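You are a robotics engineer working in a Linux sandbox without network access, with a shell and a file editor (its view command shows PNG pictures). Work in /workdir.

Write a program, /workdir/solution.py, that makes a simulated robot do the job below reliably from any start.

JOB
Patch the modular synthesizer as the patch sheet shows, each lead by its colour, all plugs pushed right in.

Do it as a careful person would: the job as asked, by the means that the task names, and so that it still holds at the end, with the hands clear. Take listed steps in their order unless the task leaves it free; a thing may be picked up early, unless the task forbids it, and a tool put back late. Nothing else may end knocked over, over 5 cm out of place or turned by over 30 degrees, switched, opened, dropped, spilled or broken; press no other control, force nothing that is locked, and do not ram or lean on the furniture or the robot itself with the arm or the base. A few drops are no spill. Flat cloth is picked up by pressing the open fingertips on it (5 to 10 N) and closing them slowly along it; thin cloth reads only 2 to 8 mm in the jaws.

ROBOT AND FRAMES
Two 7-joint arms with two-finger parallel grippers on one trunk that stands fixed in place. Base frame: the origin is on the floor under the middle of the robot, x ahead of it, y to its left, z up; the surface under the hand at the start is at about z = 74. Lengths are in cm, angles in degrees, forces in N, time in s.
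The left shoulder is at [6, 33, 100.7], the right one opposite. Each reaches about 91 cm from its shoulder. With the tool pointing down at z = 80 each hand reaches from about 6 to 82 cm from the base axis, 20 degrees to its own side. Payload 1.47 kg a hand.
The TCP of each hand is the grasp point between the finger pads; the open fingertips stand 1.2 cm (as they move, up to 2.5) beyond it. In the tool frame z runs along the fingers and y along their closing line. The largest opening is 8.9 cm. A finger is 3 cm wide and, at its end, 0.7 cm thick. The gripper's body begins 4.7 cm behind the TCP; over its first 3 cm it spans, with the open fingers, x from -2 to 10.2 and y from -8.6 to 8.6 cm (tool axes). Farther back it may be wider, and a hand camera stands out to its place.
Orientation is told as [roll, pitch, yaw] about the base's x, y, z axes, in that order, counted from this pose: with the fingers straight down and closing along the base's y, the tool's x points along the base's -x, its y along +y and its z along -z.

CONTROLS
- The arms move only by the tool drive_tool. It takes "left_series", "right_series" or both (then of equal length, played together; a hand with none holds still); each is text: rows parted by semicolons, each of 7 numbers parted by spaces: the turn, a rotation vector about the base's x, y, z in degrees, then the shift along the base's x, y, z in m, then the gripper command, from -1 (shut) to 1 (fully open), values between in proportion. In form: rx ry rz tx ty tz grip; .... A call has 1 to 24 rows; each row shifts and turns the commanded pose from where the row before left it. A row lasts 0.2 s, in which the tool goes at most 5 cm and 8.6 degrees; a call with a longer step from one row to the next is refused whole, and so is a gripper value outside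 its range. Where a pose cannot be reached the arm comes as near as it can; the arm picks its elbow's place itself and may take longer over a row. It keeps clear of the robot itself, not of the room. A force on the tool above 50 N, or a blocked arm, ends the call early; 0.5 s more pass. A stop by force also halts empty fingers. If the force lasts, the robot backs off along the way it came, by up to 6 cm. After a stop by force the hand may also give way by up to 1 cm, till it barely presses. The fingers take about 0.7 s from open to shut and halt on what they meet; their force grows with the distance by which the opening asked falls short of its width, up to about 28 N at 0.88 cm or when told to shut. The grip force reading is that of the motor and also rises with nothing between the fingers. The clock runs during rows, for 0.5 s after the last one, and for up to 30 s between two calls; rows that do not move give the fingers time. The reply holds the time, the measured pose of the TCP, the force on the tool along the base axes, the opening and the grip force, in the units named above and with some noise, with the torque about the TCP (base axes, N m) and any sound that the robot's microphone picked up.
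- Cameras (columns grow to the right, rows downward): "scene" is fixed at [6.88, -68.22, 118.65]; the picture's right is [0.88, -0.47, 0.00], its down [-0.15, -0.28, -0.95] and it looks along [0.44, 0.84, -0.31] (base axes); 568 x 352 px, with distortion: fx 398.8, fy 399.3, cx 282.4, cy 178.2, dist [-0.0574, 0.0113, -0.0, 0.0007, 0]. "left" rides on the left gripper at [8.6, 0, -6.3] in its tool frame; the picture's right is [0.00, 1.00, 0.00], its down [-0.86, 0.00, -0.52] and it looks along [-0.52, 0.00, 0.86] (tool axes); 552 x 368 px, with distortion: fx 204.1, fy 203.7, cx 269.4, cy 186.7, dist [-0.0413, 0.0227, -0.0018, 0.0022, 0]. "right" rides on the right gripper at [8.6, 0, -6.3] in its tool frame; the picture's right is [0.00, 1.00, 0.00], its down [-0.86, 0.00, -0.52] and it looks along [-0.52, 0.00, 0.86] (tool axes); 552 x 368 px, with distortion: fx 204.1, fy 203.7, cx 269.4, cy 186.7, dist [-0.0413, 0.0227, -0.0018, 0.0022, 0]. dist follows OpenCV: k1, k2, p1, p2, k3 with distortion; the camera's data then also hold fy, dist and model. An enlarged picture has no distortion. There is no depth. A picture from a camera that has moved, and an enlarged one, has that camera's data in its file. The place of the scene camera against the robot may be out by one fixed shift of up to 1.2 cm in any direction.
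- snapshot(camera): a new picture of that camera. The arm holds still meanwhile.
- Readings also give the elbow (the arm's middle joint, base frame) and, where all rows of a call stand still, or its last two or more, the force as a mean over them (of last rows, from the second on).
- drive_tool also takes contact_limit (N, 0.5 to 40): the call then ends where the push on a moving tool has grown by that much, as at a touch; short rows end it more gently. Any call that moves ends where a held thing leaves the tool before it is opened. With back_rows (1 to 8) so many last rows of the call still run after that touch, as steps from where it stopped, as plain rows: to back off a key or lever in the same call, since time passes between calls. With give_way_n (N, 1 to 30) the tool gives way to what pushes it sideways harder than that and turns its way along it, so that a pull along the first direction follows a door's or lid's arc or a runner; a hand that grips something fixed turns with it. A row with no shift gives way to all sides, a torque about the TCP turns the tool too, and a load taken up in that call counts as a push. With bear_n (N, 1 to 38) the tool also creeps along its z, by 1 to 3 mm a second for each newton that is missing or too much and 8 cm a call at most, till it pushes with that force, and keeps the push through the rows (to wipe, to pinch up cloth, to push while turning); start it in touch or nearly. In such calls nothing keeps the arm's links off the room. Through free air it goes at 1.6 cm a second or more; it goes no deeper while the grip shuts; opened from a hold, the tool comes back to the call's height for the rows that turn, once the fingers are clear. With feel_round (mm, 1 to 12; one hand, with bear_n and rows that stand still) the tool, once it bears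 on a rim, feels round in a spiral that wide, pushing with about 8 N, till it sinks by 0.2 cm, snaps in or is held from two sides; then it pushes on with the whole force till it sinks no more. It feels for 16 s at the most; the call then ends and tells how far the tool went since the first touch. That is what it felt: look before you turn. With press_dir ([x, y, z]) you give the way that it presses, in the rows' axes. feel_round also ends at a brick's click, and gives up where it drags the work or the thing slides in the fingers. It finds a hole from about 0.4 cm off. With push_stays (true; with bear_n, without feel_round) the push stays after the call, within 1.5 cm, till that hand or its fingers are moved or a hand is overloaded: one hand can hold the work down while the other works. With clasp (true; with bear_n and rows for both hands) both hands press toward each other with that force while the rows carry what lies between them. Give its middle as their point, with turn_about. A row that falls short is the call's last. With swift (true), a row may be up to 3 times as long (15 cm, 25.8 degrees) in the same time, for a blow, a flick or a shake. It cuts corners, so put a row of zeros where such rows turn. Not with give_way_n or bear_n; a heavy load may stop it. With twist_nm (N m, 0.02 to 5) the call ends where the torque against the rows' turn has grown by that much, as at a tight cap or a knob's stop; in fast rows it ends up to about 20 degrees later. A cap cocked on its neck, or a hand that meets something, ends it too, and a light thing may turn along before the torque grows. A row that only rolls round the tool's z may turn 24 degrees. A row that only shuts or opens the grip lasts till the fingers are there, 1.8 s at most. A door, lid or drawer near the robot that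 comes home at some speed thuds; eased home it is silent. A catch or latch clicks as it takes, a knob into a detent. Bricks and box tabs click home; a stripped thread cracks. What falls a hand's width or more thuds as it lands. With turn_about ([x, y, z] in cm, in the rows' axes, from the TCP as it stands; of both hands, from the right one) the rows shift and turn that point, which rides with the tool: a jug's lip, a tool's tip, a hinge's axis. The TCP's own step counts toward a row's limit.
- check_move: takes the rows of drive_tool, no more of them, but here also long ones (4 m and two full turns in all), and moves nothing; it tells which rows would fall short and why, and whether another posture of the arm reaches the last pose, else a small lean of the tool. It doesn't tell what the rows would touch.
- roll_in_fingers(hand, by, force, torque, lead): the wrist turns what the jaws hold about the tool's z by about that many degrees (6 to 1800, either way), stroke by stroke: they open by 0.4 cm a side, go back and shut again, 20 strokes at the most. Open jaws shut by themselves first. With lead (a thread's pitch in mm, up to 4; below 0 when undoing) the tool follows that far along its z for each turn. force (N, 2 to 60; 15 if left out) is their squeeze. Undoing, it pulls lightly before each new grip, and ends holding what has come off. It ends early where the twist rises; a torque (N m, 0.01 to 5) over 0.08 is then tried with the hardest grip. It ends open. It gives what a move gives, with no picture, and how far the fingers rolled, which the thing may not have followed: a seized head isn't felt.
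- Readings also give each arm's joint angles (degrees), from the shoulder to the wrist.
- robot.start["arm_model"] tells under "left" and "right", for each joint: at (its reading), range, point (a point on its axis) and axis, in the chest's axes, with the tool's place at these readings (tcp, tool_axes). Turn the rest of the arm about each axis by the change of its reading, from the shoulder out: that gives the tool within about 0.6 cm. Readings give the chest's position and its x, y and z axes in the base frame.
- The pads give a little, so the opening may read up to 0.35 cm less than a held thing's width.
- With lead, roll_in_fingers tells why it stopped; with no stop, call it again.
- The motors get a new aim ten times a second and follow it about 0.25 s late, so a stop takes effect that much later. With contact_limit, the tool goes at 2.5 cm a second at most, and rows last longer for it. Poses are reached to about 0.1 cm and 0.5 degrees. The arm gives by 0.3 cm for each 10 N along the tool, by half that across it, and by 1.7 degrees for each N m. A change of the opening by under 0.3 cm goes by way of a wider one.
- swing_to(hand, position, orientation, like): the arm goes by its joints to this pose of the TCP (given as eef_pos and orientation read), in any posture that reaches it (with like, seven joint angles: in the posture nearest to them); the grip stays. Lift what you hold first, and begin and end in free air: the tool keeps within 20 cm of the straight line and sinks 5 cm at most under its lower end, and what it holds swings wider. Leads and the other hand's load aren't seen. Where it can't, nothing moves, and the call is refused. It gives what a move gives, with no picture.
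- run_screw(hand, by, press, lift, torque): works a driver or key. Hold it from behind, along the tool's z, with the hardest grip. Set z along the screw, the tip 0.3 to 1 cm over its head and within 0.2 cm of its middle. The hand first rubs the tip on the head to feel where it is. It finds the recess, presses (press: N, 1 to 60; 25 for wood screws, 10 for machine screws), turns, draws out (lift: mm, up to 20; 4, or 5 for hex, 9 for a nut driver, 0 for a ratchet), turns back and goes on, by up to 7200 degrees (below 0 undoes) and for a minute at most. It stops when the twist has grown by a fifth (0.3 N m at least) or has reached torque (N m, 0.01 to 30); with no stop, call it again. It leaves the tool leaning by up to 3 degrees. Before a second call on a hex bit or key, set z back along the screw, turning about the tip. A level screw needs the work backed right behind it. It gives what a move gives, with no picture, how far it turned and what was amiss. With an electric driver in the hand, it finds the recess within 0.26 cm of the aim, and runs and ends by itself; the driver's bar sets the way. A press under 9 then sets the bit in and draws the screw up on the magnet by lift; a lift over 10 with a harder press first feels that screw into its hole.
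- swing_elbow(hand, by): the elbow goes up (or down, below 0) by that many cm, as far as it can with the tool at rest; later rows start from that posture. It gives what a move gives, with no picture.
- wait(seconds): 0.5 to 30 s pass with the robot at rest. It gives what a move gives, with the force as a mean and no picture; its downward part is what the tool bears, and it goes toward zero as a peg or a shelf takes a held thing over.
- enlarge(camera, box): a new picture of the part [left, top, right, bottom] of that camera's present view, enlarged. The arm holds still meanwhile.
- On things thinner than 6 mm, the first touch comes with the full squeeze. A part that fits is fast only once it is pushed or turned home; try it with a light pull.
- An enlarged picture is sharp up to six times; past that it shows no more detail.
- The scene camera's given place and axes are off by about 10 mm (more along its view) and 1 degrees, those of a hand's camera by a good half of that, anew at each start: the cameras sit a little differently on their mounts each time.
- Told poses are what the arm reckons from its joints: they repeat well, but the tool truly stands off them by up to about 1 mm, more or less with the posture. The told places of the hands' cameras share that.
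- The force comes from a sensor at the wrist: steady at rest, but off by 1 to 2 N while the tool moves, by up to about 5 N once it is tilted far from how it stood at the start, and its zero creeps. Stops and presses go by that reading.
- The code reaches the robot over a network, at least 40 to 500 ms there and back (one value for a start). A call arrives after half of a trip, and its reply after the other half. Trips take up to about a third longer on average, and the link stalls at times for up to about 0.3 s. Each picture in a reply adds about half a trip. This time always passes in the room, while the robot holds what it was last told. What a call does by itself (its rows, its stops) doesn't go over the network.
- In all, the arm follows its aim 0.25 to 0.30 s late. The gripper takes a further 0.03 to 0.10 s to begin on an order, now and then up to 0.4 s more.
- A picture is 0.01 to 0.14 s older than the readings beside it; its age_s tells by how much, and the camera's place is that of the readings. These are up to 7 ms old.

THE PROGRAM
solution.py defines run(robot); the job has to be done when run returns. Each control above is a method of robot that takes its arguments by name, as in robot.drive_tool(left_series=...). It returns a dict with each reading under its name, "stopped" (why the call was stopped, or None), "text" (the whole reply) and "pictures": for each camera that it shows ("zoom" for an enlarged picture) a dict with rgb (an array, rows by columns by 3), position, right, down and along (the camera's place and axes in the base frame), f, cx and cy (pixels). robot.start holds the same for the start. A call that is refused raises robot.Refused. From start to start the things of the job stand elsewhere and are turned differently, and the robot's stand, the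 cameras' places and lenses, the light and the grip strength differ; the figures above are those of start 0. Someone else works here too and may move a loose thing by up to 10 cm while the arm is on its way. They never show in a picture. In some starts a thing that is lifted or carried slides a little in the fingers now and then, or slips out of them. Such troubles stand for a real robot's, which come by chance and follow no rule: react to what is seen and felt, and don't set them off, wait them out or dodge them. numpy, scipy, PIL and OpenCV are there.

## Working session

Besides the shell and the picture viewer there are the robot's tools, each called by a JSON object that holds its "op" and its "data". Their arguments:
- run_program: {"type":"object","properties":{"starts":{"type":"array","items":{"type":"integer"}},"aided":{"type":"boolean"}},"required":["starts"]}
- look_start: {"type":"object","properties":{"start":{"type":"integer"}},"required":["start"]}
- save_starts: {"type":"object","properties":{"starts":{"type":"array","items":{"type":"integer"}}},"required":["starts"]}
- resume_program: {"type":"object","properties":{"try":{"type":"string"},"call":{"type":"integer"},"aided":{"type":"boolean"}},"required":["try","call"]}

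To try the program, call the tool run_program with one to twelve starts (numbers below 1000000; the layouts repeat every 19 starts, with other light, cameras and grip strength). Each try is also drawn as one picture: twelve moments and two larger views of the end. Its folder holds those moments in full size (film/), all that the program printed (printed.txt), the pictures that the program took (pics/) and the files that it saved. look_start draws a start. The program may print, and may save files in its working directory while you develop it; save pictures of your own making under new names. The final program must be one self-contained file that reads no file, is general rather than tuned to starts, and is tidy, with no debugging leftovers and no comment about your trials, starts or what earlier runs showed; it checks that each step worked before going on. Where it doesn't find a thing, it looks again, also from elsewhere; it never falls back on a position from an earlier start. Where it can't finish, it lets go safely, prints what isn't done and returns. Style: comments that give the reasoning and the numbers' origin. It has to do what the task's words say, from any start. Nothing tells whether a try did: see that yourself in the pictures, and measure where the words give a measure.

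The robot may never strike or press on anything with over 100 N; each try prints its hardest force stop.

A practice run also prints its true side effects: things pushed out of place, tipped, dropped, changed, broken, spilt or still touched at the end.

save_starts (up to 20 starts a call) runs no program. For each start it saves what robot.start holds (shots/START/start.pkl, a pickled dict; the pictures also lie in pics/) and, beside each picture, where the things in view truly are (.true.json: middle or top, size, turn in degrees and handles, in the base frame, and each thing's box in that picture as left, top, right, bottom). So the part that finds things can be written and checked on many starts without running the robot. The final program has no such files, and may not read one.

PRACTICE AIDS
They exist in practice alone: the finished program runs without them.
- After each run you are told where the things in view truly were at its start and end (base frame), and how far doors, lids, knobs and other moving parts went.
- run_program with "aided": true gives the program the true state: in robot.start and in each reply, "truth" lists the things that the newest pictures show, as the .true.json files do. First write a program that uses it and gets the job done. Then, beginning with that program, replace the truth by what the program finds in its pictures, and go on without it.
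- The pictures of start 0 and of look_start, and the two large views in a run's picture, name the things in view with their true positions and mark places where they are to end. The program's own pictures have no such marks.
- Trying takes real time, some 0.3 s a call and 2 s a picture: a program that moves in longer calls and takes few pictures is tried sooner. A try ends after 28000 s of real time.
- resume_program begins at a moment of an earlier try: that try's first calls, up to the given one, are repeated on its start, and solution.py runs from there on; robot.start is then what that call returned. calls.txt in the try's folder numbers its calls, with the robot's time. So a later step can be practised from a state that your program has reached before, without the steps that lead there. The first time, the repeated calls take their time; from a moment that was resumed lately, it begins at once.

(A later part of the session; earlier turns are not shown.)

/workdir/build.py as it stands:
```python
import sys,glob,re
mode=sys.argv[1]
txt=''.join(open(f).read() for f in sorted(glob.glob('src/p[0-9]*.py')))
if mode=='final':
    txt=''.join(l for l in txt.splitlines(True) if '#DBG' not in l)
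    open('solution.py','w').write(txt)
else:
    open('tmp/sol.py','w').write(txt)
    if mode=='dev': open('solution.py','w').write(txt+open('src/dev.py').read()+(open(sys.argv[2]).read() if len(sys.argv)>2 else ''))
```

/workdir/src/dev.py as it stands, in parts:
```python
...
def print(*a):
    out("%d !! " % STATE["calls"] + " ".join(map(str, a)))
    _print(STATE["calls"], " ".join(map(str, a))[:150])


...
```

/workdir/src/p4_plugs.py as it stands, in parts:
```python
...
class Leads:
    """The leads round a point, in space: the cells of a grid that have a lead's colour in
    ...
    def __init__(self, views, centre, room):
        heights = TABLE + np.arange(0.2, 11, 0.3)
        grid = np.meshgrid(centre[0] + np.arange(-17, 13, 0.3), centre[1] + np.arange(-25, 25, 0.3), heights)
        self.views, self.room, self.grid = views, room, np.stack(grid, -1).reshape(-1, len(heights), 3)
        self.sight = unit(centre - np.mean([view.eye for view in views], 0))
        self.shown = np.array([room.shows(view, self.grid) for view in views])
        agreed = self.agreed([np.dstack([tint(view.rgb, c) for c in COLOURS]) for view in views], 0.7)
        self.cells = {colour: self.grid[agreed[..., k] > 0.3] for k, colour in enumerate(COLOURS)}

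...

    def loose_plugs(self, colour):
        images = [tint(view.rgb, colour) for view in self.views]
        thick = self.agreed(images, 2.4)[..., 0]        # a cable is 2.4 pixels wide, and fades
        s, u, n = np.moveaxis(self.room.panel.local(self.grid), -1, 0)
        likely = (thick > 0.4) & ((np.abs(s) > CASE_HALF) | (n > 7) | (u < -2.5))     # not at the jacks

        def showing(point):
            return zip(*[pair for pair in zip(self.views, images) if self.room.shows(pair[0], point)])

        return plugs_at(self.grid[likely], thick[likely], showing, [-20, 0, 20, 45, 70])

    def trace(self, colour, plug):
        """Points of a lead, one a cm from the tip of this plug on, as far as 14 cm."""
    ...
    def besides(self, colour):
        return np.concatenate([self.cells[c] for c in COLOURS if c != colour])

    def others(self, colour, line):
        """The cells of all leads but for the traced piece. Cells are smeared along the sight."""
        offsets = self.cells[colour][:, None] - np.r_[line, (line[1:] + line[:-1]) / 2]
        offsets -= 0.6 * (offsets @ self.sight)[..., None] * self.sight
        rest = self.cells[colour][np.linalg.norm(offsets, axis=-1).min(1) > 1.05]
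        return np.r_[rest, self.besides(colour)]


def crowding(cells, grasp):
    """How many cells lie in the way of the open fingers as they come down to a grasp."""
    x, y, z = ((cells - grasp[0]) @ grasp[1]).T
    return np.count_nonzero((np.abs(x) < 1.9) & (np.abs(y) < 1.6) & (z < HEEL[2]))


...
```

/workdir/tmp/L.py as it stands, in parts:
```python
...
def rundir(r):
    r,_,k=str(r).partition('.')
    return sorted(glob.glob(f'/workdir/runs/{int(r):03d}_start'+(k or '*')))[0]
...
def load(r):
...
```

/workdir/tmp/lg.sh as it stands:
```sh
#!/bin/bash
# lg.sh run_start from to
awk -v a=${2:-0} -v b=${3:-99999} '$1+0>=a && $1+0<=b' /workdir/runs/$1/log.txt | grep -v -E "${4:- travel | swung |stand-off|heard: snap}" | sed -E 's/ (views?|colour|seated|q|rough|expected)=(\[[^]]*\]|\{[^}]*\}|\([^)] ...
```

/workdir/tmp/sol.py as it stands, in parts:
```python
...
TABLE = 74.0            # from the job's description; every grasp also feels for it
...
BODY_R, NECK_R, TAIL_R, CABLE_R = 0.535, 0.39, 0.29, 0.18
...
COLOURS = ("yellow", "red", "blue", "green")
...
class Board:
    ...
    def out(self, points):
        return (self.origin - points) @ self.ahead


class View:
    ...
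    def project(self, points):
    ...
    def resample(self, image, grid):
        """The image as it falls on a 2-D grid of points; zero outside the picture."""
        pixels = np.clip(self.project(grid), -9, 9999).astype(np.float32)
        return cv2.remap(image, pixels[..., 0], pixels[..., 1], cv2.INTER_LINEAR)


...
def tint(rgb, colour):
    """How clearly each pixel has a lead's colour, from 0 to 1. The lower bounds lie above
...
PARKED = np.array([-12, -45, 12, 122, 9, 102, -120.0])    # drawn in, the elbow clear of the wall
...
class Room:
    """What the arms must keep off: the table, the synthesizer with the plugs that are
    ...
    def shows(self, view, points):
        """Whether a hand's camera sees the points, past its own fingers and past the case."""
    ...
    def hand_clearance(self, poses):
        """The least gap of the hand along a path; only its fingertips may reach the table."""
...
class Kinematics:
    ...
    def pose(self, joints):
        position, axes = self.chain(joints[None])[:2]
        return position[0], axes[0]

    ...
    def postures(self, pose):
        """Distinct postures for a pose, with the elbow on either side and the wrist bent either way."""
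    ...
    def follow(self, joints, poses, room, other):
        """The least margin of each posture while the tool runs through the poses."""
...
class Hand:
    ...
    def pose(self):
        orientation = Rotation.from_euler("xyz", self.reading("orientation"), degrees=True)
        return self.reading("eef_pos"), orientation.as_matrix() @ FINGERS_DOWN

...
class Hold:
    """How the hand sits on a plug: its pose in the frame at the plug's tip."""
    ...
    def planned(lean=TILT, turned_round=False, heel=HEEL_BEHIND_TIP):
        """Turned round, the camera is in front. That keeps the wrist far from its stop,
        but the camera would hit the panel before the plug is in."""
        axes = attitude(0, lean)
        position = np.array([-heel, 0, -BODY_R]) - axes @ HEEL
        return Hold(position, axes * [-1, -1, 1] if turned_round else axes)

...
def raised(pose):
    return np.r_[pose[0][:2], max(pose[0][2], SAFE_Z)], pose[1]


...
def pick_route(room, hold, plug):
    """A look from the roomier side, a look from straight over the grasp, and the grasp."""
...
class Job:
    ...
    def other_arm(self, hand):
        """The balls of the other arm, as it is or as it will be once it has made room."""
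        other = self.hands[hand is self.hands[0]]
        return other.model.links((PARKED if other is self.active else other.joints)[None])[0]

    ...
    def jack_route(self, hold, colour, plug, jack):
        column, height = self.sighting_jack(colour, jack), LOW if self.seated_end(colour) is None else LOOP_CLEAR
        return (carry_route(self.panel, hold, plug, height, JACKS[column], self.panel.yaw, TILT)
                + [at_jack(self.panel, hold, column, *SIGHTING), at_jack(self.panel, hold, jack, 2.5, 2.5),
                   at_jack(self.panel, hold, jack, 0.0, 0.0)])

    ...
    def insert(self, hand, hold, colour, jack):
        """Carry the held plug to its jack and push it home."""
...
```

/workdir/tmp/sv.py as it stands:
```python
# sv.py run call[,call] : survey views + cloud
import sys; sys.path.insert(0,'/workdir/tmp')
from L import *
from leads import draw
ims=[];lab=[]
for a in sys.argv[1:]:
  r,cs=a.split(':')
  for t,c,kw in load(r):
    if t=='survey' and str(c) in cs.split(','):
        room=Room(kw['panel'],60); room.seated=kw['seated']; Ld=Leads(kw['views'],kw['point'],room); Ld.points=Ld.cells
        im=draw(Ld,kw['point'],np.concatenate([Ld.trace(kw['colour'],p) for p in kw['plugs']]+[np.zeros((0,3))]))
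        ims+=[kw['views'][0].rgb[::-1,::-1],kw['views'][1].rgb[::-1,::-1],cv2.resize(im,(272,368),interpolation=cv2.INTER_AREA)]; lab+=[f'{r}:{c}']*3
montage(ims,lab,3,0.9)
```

View /workdir/tmp/m.png

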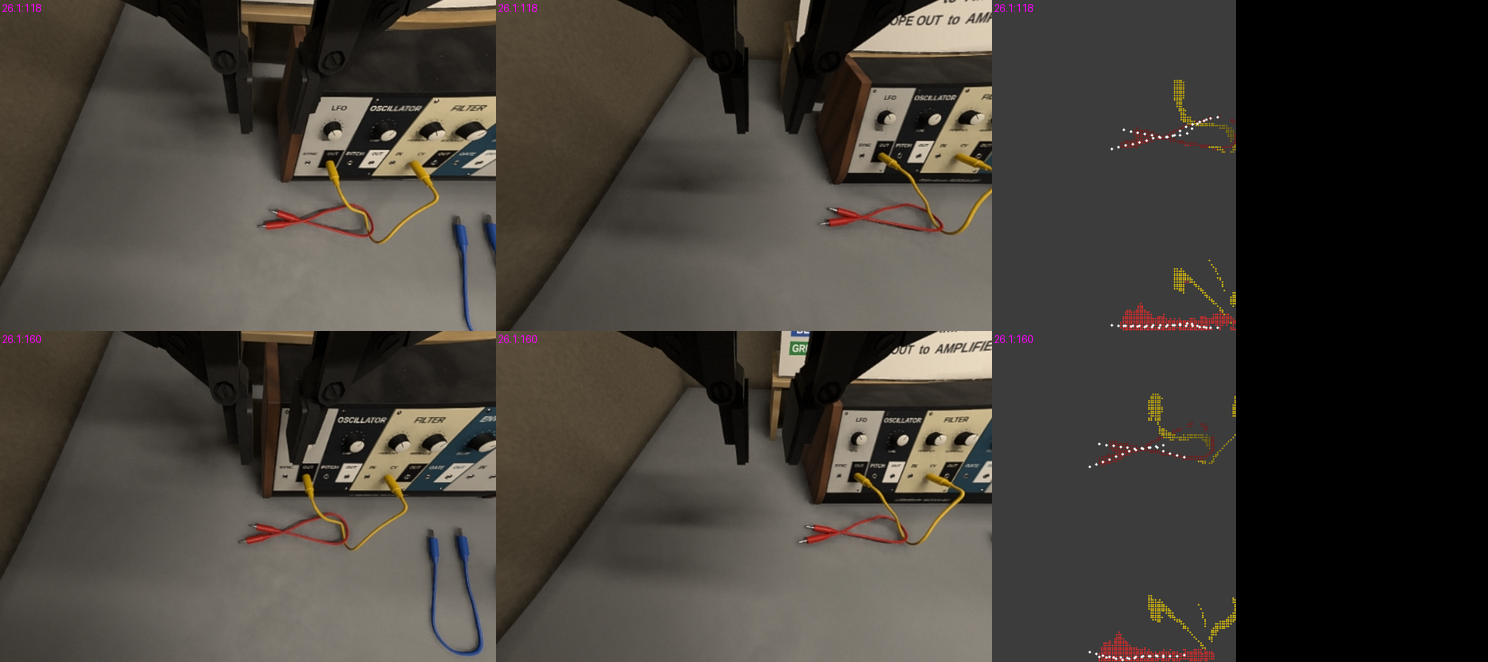

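```bash
cd /workdir; W=170 tmp/lg.sh 026_start5 1 420 ' travel | swung |stand-off|heard: snap|press|in hand|fit plug|side=False|side=None' 
```

```text
11 t15 sheet score=0.70 patch={'yellow': [1, 5], 'red': [3, 4], 'blue': [6, 9], 'green': [8, 10]}
26 t39 calibrated side=left n=4 mount=[-0.52 -0.5 -1.35 1.12 -0.49 -0.35] origin=[56.53 -2.87 80.11] yaw=-1.36 wall=48.88
37 t60 survey point=[50.94 27.29 74.42] plugs=[(50.14 22.80 74.45 y-25.5 d-0.1 s0.87) (50.86 27.30 74.52 y-25.8 d-2.2 s0.85)] TRUE [50.92 27.28 74.5 ] y-25 d0 [50.12 22.7
37 t60 re-lay side=left whole=False piece=(50.14 22.80 74.53 y-25.5 d0.0 s1.00) behind=2.00 tool=[-1. 0. 0.] crowd=0 slide=5.45 spot=(48.04 18.34 74.53 y-11.4 d0.0 s1.00)
46 t79 grasp touched=True sunk=-0.04 flat=True opening=1.09 off=[ 0.01 -0.05 0.04]
69 t130 survey point=[47.02 27.46 74.4 ] plugs=[(47.06 27.45 74.47 y19.4 d-0.7 s0.91) (48.08 18.37 74.51 y-11.6 d-0.7 s0.90)] TRUE [47.11 27.53 74.5 ] y20 d0 [48.1 18.44 
69 t130 choice side=left jack=1 plug=(48.08 18.37 74.51 y-11.6 d-0.7 s0.90) crowd=0 merit=9.30
77 t142 fit plug=(48.11 18.44 74.56 y-11.0 d-0.1 s0.79) TRUE [47.11 27.53 74.5 ] y20 d0 [48.1 18.44 74.5 ] y-11 d0
81 t150 grasp touched=True sunk=-0.05 flat=True opening=1.12 off=[0. 0.03 0.04]
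125 t217 survey point=[45.93 24.81 74.42] plugs=[(45.96 24.77 74.45 y72.8 d-0.6 s0.86)] TRUE [45.94 24.91 74.5 ] y73 d0 [55.5 10.6 80.6] y-1 d24
125 t217 choice side=left jack=5 plug=(45.96 24.77 74.45 y72.8 d-0.6 s0.86) crowd=0 merit=-2.86
129 t224 fit plug=(45.96 24.87 74.51 y73.0 d0.2 s0.78) TRUE [45.94 24.91 74.5 ] y73 d0 [55.5 10.6 80.6] y-1 d24
133 t231 grasp touched=True sunk=-0.04 flat=True opening=1.09 off=[-0.08 -0.04 0.04]
169 t293 survey point=[48.05 4.31 74.42] plugs=[(47.70 5.46 74.46 y13.3 d0.6 s0.92) (47.56 0.90 74.48 y13.3 d0.4 s0.85)] TRUE [47.71 5.55 74.5 ] y14 d0 [47.61 0.95 74.5 ]
169 t293 choice side=left jack=3 plug=(47.70 5.46 74.46 y13.3 d0.6 s0.92) crowd=0 merit=3.10
173 t298 fit plug=(47.78 5.54 74.50 y14.1 d0.8 s0.77) TRUE [47.71 5.55 74.5 ] y14 d0 [47.61 0.95 74.5 ] y14 d0
177 t306 grasp touched=True sunk=-0.02 flat=True opening=1.09 off=[-0.05 -0.02 0.02]
213 t359 survey point=[48.17 4. 74.24] plugs=[(51.03 -0.33 74.73 y-16.9 d13.5 s0.74)] TRUE [55.4 4.58 80.6 ] y5 d24 [51.02 -0.32 74.8 ] y-25 d12
213 t359 re-lay side=left whole=False piece=(51.09 -0.72 75.76 y-20.8 d0.0 s1.00) behind=11.00 tool=[ 1. -0. -0.] crowd=0 slide=6.09 spot=(47.97 15.34 74.53 y58.9 d0.0 s1
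219 t376 grasp touched=False sunk=0.07 flat=False opening=0.26 off=[ 0.04 0.04 -0.06]
221 t383 caught force=[ 2.8 -0.3 -0.7] at=[35.86 5.13 81.9 ] aim=[34.92 5.42 82.95]
221 !! Setback: the lead is caught on something.
239 t419 survey point=[49.68 -0.56 74.41] plugs=[(49.52 -0.51 74.55 y-21.5 d-0.4 s0.77)] TRUE [55.3 4.59 80.6 ] y4 d23 [49.71 -0.43 74.5 ] y-19 d0
239 t419 re-lay side=left whole=False piece=(49.72 0.27 74.53 y-9.4 d0.0 s1.00) behind=9.00 tool=[-1. 0. 0.] crowd=0 slide=5.40 spot=(47.97 15.34 74.53 y58.9 d0.0 s1.00)
244 t431 grasp touched=True sunk=-0.05 flat=True opening=0.29 off=[-0.01 -0.02 0.05]
260 t474 survey point=[47.97 15.34 74.53] plugs=[(48.48 14.96 74.54 y36.8 d5.2 s0.92)] TRUE [55.3 4.59 80.6 ] y4 d24 [48.44 14.98 74.6 ] y37 d5
265 t485 start over side=left spot=(44.90 12.41 74.53 y28.6 d0.0 s1.00)
 267 ['heard: pop']
286 t559 survey point=[44.9 12.41 74.53] plugs=[(46.56 12.45 74.56 y15.4 d3.3 s0.93) (38.32 17.83 74.51 y34.0 d-1.5 s0.90)] TRUE [46.61 12.45 74.6 ] y14 d2 [38.43 17.89 7
286 t559 choice side=right jack=3 plug=(46.56 12.45 74.56 y15.4 d3.3 s0.93) crowd=0 merit=9.16
299 t582 calibrated side=right n=4 mount=[-0.02 -0.45 -1.35 0.11 -0.63 -0.14] origin=[56.53 -2.88 80.11] yaw=-1.25 wall=48.88
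306 t595 fit plug=(46.67 12.51 74.57 y16.0 d3.2 s0.79) TRUE [46.61 12.45 74.6 ] y14 d2 [38.43 17.89 74.5 ] y34 d0
310 t602 grasp touched=True sunk=-0.04 flat=True opening=1.09 off=[0.07 0.01 0.07]
349 t666 survey point=[45.57 9.97 74.27] plugs=[(41.74 11.79 74.66 y102.0 d0.3 s0.92)] TRUE [55.41 4.66 80.6 ] y-18 d24 [41.73 11.9 74.6 ] y99 d3
349 t666 re-lay side=left whole=False piece=(41.74 11.79 74.53 y102.0 d0.0 s1.00) behind=3.00 tool=[ 1. -0. -0.] crowd=0 slide=-0.00 spot=(41.99 18.45 74.53 y88.7 d0.0 s1
356 t684 grasp touched=True sunk=-0.05 flat=True opening=1.09 off=[-0.01 0.06 0.06]
374 t731 survey point=[41.99 18.45 74.53] plugs=[(42.50 17.64 74.69 y99.4 d3.6 s0.87)] TRUE [55.41 4.66 80.6 ] y-18 d24 [42.42 17.8 74.6 ] y95 d5
374 t731 choice side=left jack=4 plug=(42.50 17.64 74.69 y99.4 d3.6 s0.87) crowd=0 merit=-1.85
378 t739 fit plug=(42.49 17.74 74.62 y99.0 d6.4 s0.71) TRUE [55.41 4.66 80.6 ] y-18 d24 [42.42 17.8 74.6 ] y95 d5
382 t746 grasp touched=False sunk=-0.03 flat=False opening=1.12 off=[0.03 0.03 0.04]
```

```bash
cd /workdir; grep -E "^(37|213|239|260|349) .*choice" runs/026_start5/log.txt | cut -c1-150; cat > tmp/why.py <<'E'
import sys; sys.path.insert(0,'/workdir/tmp')
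from L import *
import t3, sol
sol.note=lambda *a,**k:None
def jobat(r,call):
    k=int(rundir(r).split('start')[-1]); 
    class F: start=pickle.load(open(rundir(r)+'/start.pkl','rb'))
    J=Job(F); S=None; wall=49
    LL=load(r)
    for t,c,kw in LL:
        if t=='calibrated': wall=kw['wall']
        if t=='survey' and c==call: S=kw
    J.room=Room(S['panel'],wall); J.room.seated=dict(S['seated']); J.patch=t3.PATCH
    for h in('left','right'): J.readings[h+'_joint angles']=PARKED
    return J,S
def why(J,colour,p,jack):
    hold=Hold.planned(); r=pick_route(J.room,hold,p)+J.jack_route(hold,colour,p,jack)
    print('hand clearance',[round(J.room.hand_clearance([a,b]),1) for a,b in zip(r,r[1:])])
    for h in J.hands:
        full=[raised(r[0])]+r; P=h.model.postures(full[0]); other=J.other_arm(h)
        ms=np.array([h.model.follow(P,full[:k+1],J.room,other) for k in range(len(full))]).T if len(P) else []
        for i in np.argsort([-(np.maximum(m,-2)).sum() for m in ms])[:3]: print(h.side,P[i].round(0),ms[i].round(1))
if __name__=='__main__':
    J,S=jobat(sys.argv[1],int(sys.argv[2]))
    for p in S['plugs']:
        print(p.middle,p.yaw); why(J,S['colour'],p,int(sys.argv[3]))
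E
python3 tmp/why.py 26.5 260 4; python3 tmp/why.py 26.5 349 4;  python3 tmp/why.py 26.5 37 1
```

```text
37 t60 choice side=False colour=yellow jack=1 plug=(50.14 22.80 74.45 y-25.5 d-0.1 s0.87) crowd=37 merit=8.91
37 t60 choice side=False colour=yellow jack=5 plug=(50.14 22.80 74.45 y-25.5 d-0.1 s0.87) crowd=37 merit=7.71
37 t60 choice side=None colour=yellow jack=1 plug=(50.86 27.30 74.52 y-25.8 d-2.2 s0.85) crowd=0 merit=-12.41
37 t60 choice side=None colour=yellow jack=5 plug=(50.86 27.30 74.52 y-25.8 d-2.2 s0.85) crowd=0 merit=-25.61
213 t359 choice side=False colour=red jack=4 plug=(51.03 -0.33 74.73 y-16.9 d13.5 s0.74) crowd=58 merit=-0.28
239 t419 choice side=False colour=red jack=4 plug=(49.52 -0.51 74.55 y-21.5 d-0.4 s0.77) crowd=90 merit=-0.33
260 t474 choice side=False colour=red jack=4 plug=(48.48 14.96 74.54 y36.8 d5.2 s0.92) crowd=20 merit=-1.49
349 t666 choice side=False colour=red jack=4 plug=(41.74 11.79 74.66 y102.0 d0.3 s0.92) crowd=10 merit=-1.26
[48.48 14.96 74.54] 36.810895928186795
hand clearance [np.float64(3.5), np.float64(0.9), np.float64(0.9), np.float64(4.4), np.float64(8.3), np.float64(3.4), np.float64(2.4), np.float64(0.7)]
left [ -71.  -74.   72.  111.   59.   84. -150.] [3. 3. 3. 3. 3. 3. 3. 3. 3. 3.]
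left [ -68.  -65.   76.  112.   51.   77. -146.] [3. 3. 3. 3. 3. 3. 3. 3. 3. 3.]
left [ -70.  -70.   74.  111.   56.   81. -149.] [3. 3. 3. 3. 3. 3. 3. 3. 3. 3.]
right [  -1.   15.   48.  108.  -20.   45. -160.] [3. 3. 3. 3. 3. 3. 3. 3. 3. 3.]
right [ -10.   19.   60.  107.  -27.   47. -156.] [3. 3. 3. 3. 3. 3. 3. 3. 3. 3.]
right [  16.   12.   29.  108.  -12.   44. -166.] [3. 3. 3. 3. 3. 3. 3. 3. 3. 3.]
[41.74 11.79 74.66] 101.97283411658577
hand clearance [np.float64(5.5), np.float64(0.9), np.float64(0.9), np.float64(4.8), np.float64(8.2), np.float64(3.4), np.float64(2.4), np.float64(0.7)]
left [ 14.   5.  36. 108. -14.  89. -25.] [3. 3. 3. 3. 3. 3. 3. 3. 3. 3.]
left [  0.   7.  51. 108. -15.  89. -23.] [3. 3. 3. 3. 3. 3. 3. 3. 3. 3.]
left [ 42.   4.   7. 108. -12.  88. -27.] [3. 3. 3. 3. 3. 3. 3. 3. 3. 3.]
right [ -5.  46.  83.  88. 144. -65. -26.] [ 3.   3.   3.   3.   3.   3.   3.  -6.6 -6.6 -6.6]
right [ -6.  49.  86.  89. 141. -66. -24.] [ 3.   3.   3.   3.   3.   3.   3.  -7.1 -7.1 -7.1]
right [ -6.  59.  97.  90. 127. -73. -15.] [ 3.   3.   3.   3.   3.   3.   3.  -6.7 -6.7 -6.7]
[50.14 22.8  74.45] -25.493583494600443
hand clearance [np.float64(7.9), np.float64(0.7), np.float64(0.7), np.float64(7.2), np.float64(7.7), np.float64(3.3), np.float64(2.4), np.float64(1.2)]
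left [-21. -39.  38. 150.  41.  45. 145.] [3.  3.  2.7 0.  0.  0.  0.  0.  0.  0. ]
left [  -4.   -7.   20.  120. -171.  -43.  -15.] [2.9 2.8 0.4 0.  0.  0.  0.  0.  0.  0. ]
left [ -19.   -8.   33.  120. -167.  -43.  -18.] [ 3.   2.7 -0.2 -0.2 -0.2 -0.2 -0.2 -0.2 -0.2 -0.2]
right [-134.  -74.  106.  -27.   58.  113.  -90.] [-31.1 -31.1 -31.1 -31.1 -31.1 -31.1 -31.1 -31.1 -31.1 -31.1]
right [ -76.  -77.   78.   69.   61.   92. -126.] [-9.1 -9.1 -9.1 -9.1 -9.1 -9.1 -9.1 -9.1 -9.1 -9.1]
right [ -75.  -68.   89.   71.   49.   85. -122.] [-8.8 -8.8 -8.8 -8.8 -8.8 -8.8 -8.8 -8.8 -8.8 -8.8]
[50.86 27.3  74.52] -25.848374032185575
hand clearance [np.float64(8.8), np.float64(0.7), np.float64(0.7), np.float64(7.1), np.float64(7.9), np.float64(3.3), np.float64(2.4), np.float64(1.2)]
left [-24. -41.  33. 152.  44.  45. 134.] [ 3.   3.   2.9 -0.8 -0.8 -0.8 -0.8 -0.8 -0.8 -0.8]
left [-13. -37.  24. 153.  34.  40. 141.] [  3.    3.    2.3   1.2   1.2 -99.  -99.  -99.  -99.  -99. ]
left [-11. -37.  22. 153.  33.  40. 142.] [  3.    3.    2.    1.3   1.3 -99.  -99.  -99.  -99.  -99. ]
right [-138.  -60. -114.   47.  -78.  103.  -74.] [-9.6 -9.6 -9.6 -9.6 -9.6 -9.6 -9.6 -9.6 -9.6 -9.6]
right [-139.  -60. -112.   47.  -79.  104.  -74.] [-9.6 -9.6 -9.6 -9.6 -9.6 -9.6 -9.6 -9.6 -9.6 -9.6]
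right [-119.  -74.  113.   -6.   41.  107.  -96.] [-20.4 -20.4 -20.4 -20.4 -20.4 -20.4 -20.4 -20.4 -20.4 -20.4]
```

```bash
cd /workdir; cat tmp/leads.py | grep -A22 "def draw"; python3 tmp/sv.py 26.5:37,213,260,349
```

```text
def draw(Ld,c,extra=()):
    S=12; im=np.full((34*S+12*S,34*S,3),60,np.uint8)
    col={'yellow':(255,220,0),'red':(255,40,40),'blue':(60,100,255),'green':(40,220,60)}
    P=[(p,col[k]) for k in COLOURS for p in Ld.points[k]]
    for p,k in sorted(P,key=lambda a:a[0][2]):
        f=0.45+0.55*(p[2]-TABLE)/9; k2=tuple(int(min(255,v*f)) for v in k)
        cv2.circle(im,(int((17-(p[1]-c[1]))*S),int((17-(p[0]-c[0]))*S)),1,k2,-1)
        cv2.circle(im,(int((17-(p[1]-c[1]))*S),int(46*S-(p[2]-TABLE)*S)),1,k,-1)
    for p in extra:
        cv2.circle(im,(int((17-(p[1]-c[1]))*S),int((17-(p[0]-c[0]))*S)),2,(255,255,255),-1)
        cv2.circle(im,(int((17-(p[1]-c[1]))*S),int(46*S-(p[2]-TABLE)*S)),2,(255,255,255),-1)
    return im
if __name__=='__main__':
    ims=[]
    for r in (15,16,17):
        kw,room=data(r); t=time.time(); Ld=Leads(kw['views'],kw['point'],room); print(time.time()-t,{k:len(v) for k,v in Ld.points.items()})
        ims.append(draw(Ld,kw['point']))
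    montage(ims,[15,16,17],3,1.0)
```

View /workdir/tmp/m.png

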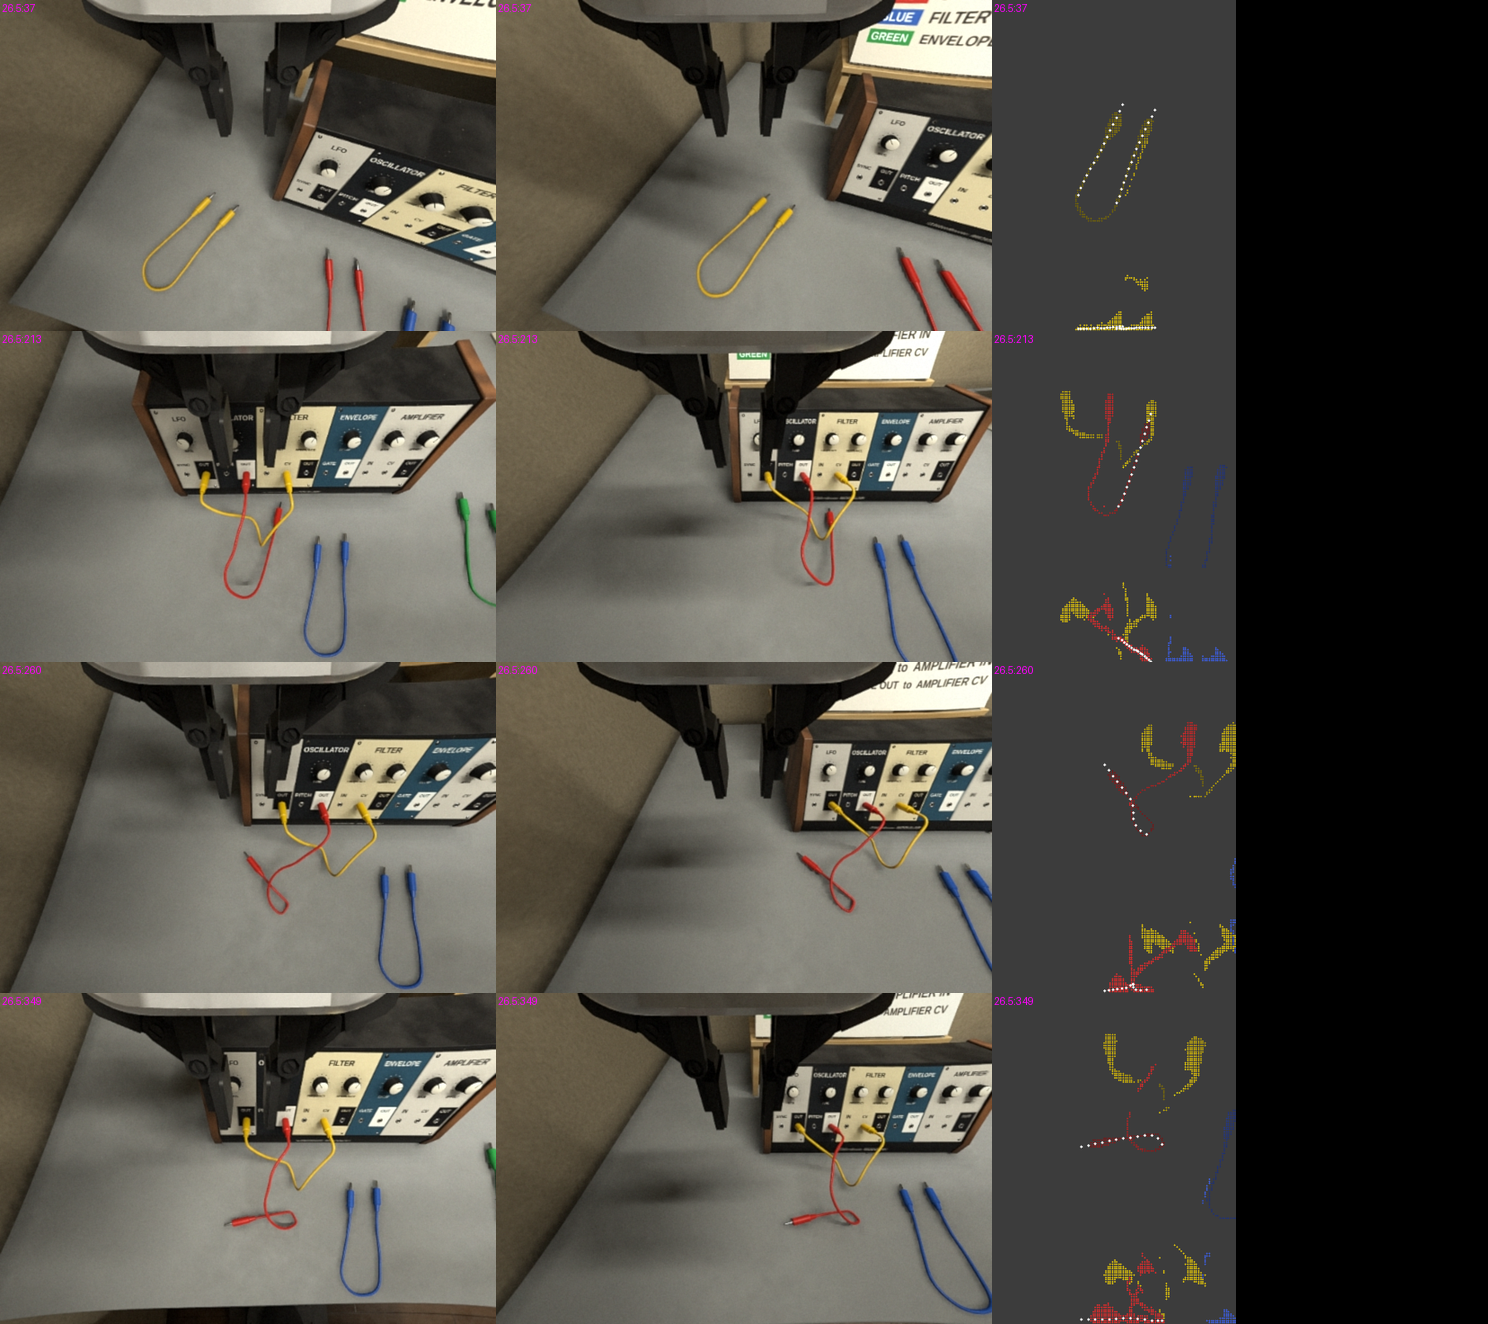

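```bash
cd /workdir; python3 - <<'E'
p='src/p4_plugs.py'; t=open(p).read()
old=t[t.index('        agreed = self.agreed([np.dstack'):t.index('    def loose_plugs')]
new='''        self.cells = {colour: self.find(colour) for colour in COLOURS}

    def sample(self, images, blur):
        """Each view's image at each cell, or NaN where the view doesn't show the cell."""
        values = [view.resample(cv2.GaussianBlur(image, (0, 0), blur), self.grid) for view, image in zip(self.views, images)]
        return np.where(self.shown, values, np.nan)

    def find(self, colour):
        images = [tint(view.rgb, colour) for view in self.views]
        agreed = np.fmin.reduce(self.sample(images, 0.7)) > 0.3
        # Two strands on the table also line up with a ghost over them. So a cell off the
        # table counts only if some view shows colour there that nothing on the table explains.
        flat = agreed & (self.grid[..., 2] < TABLE + 2 * BODY_R)
        for view, image in zip(self.views, images):
            for pixel in view.project(self.grid[flat]).round().astype(int).tolist():
                cv2.circle(image, pixel, 2, 0, -1)
        return self.grid[flat | agreed & (np.fmax.reduce(self.sample(images, 0.7)) > 0.3)]

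'''
t=t.replace(old,new)
t=t.replace('''        self.shown = np.array([room.shows(view, self.grid) for view in views])
''','''        self.shown = np.array([room.shows(view, self.grid) for view in views])
        self.shown &= self.shown.sum(0) >= 2
''')
t=t.replace("thick = self.agreed(images, 2.4)[..., 0]        # a cable","thick = np.fmin.reduce(self.sample(images, 2.4))        # a cable")
open(p,'w').write(t)
E
python3 build.py lib; cat > tmp/cr.py <<'E'
import sys,time; sys.path.insert(0,'/workdir/tmp')
from L import *
from multiprocessing import Pool
def one(r):
    LL=load(r); out=[]
    for t,c,kw in LL:
        if t=='survey':
            old={tuple(k['plug'].middle.round(1)):k['crowd'] for t2,c2,k in LL if t2=='choice' and c2==c}
            room=Room(kw['panel'],60); room.seated=kw['seated']; t0=time.time(); Ld=Leads(kw['views'],kw['point'],room)
            for p in kw['plugs']:
                line=Ld.trace(kw['colour'],p); g=Hold.planned().pose(p.tip,p.yaw,p.dip); o=old.get(tuple(p.middle.round(1)),-1)
                n=crowding(Ld.others(kw['colour'],line),g); nb=crowding(Ld.besides(kw['colour']),g)
                out.append((r,c,kw['colour'][0],o,n,nb,len(line),round(time.time()-t0,1)))
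    return out
if __name__=='__main__':
    R=sum(Pool(4).map(one,sys.argv[1:]),[])
    print(len(R),'zero',sum(1 for x in R if x[4]==0 and x[3]<=0), 'short',sum(1 for x in R if x[6]<15), 't',np.mean([x[7] for x in R]))
    for x in R:
        if x[3]>0 or x[4]>0: print('%s:%d %s old %d new %d foreign %d len %d'%x[:7],end=' | ')
E
nproc; python3 tmp/cr.py 26.1 26.4 26.5 26.7 26.8 26.12 26.14
```

```text
2
105 zero 81 short 16 t 2.6
26.1:118 r old 46 new 5 foreign 0 len 15 | 26.1:118 r old 82 new 19 foreign 0 len 15 | 26.1:132 r old 93 new 15 foreign 0 len 11 | 26.1:132 r old 55 new 5 foreign 0 len 15 | 26.1:146 r old 105 new 21 foreign 0 len 15 | 26.1:146 r old 53 new 6 foreign 0 len 15 | 26.1:160 r old 131 new 27 foreign 1 len 15 | 26.1:160 r old 55 new 5 foreign 0 len 15 | 26.1:188 r old -1 new 8 foreign 0 len 8 | 26.5:37 y old 37 new 0 foreign 0 len 15 | 26.5:169 r old 24 new 24 foreign 24 len 15 | 26.5:213 r old 58 new 58 foreign 58 len 15 | 26.5:239 r old 90 new 90 foreign 90 len 14 | 26.5:260 r old 20 new 20 foreign 0 len 13 | 26.5:286 r old -1 new 61 foreign 0 len 13 | 26.5:349 r old 10 new 10 foreign 0 len 13 | 26.7:117 r old 23 new 0 foreign 0 len 15 | 26.8:138 r old 11 new 0 foreign 0 len 15 | 26.8:159 r old 2 new 0 foreign 0 len 15 | 26.8:159 r old -1 new 4 foreign 0 len 15 | 26.12:126 r old -1 new 1 foreign 1 len 8 | 26.12:126 r old 3 new 3 foreign 3 len 8 | 26.14:293 b old 18 new 18 foreign 0 len 15 | 26.14:322 b old 1 new 1 foreign 0 len 15 | 
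```

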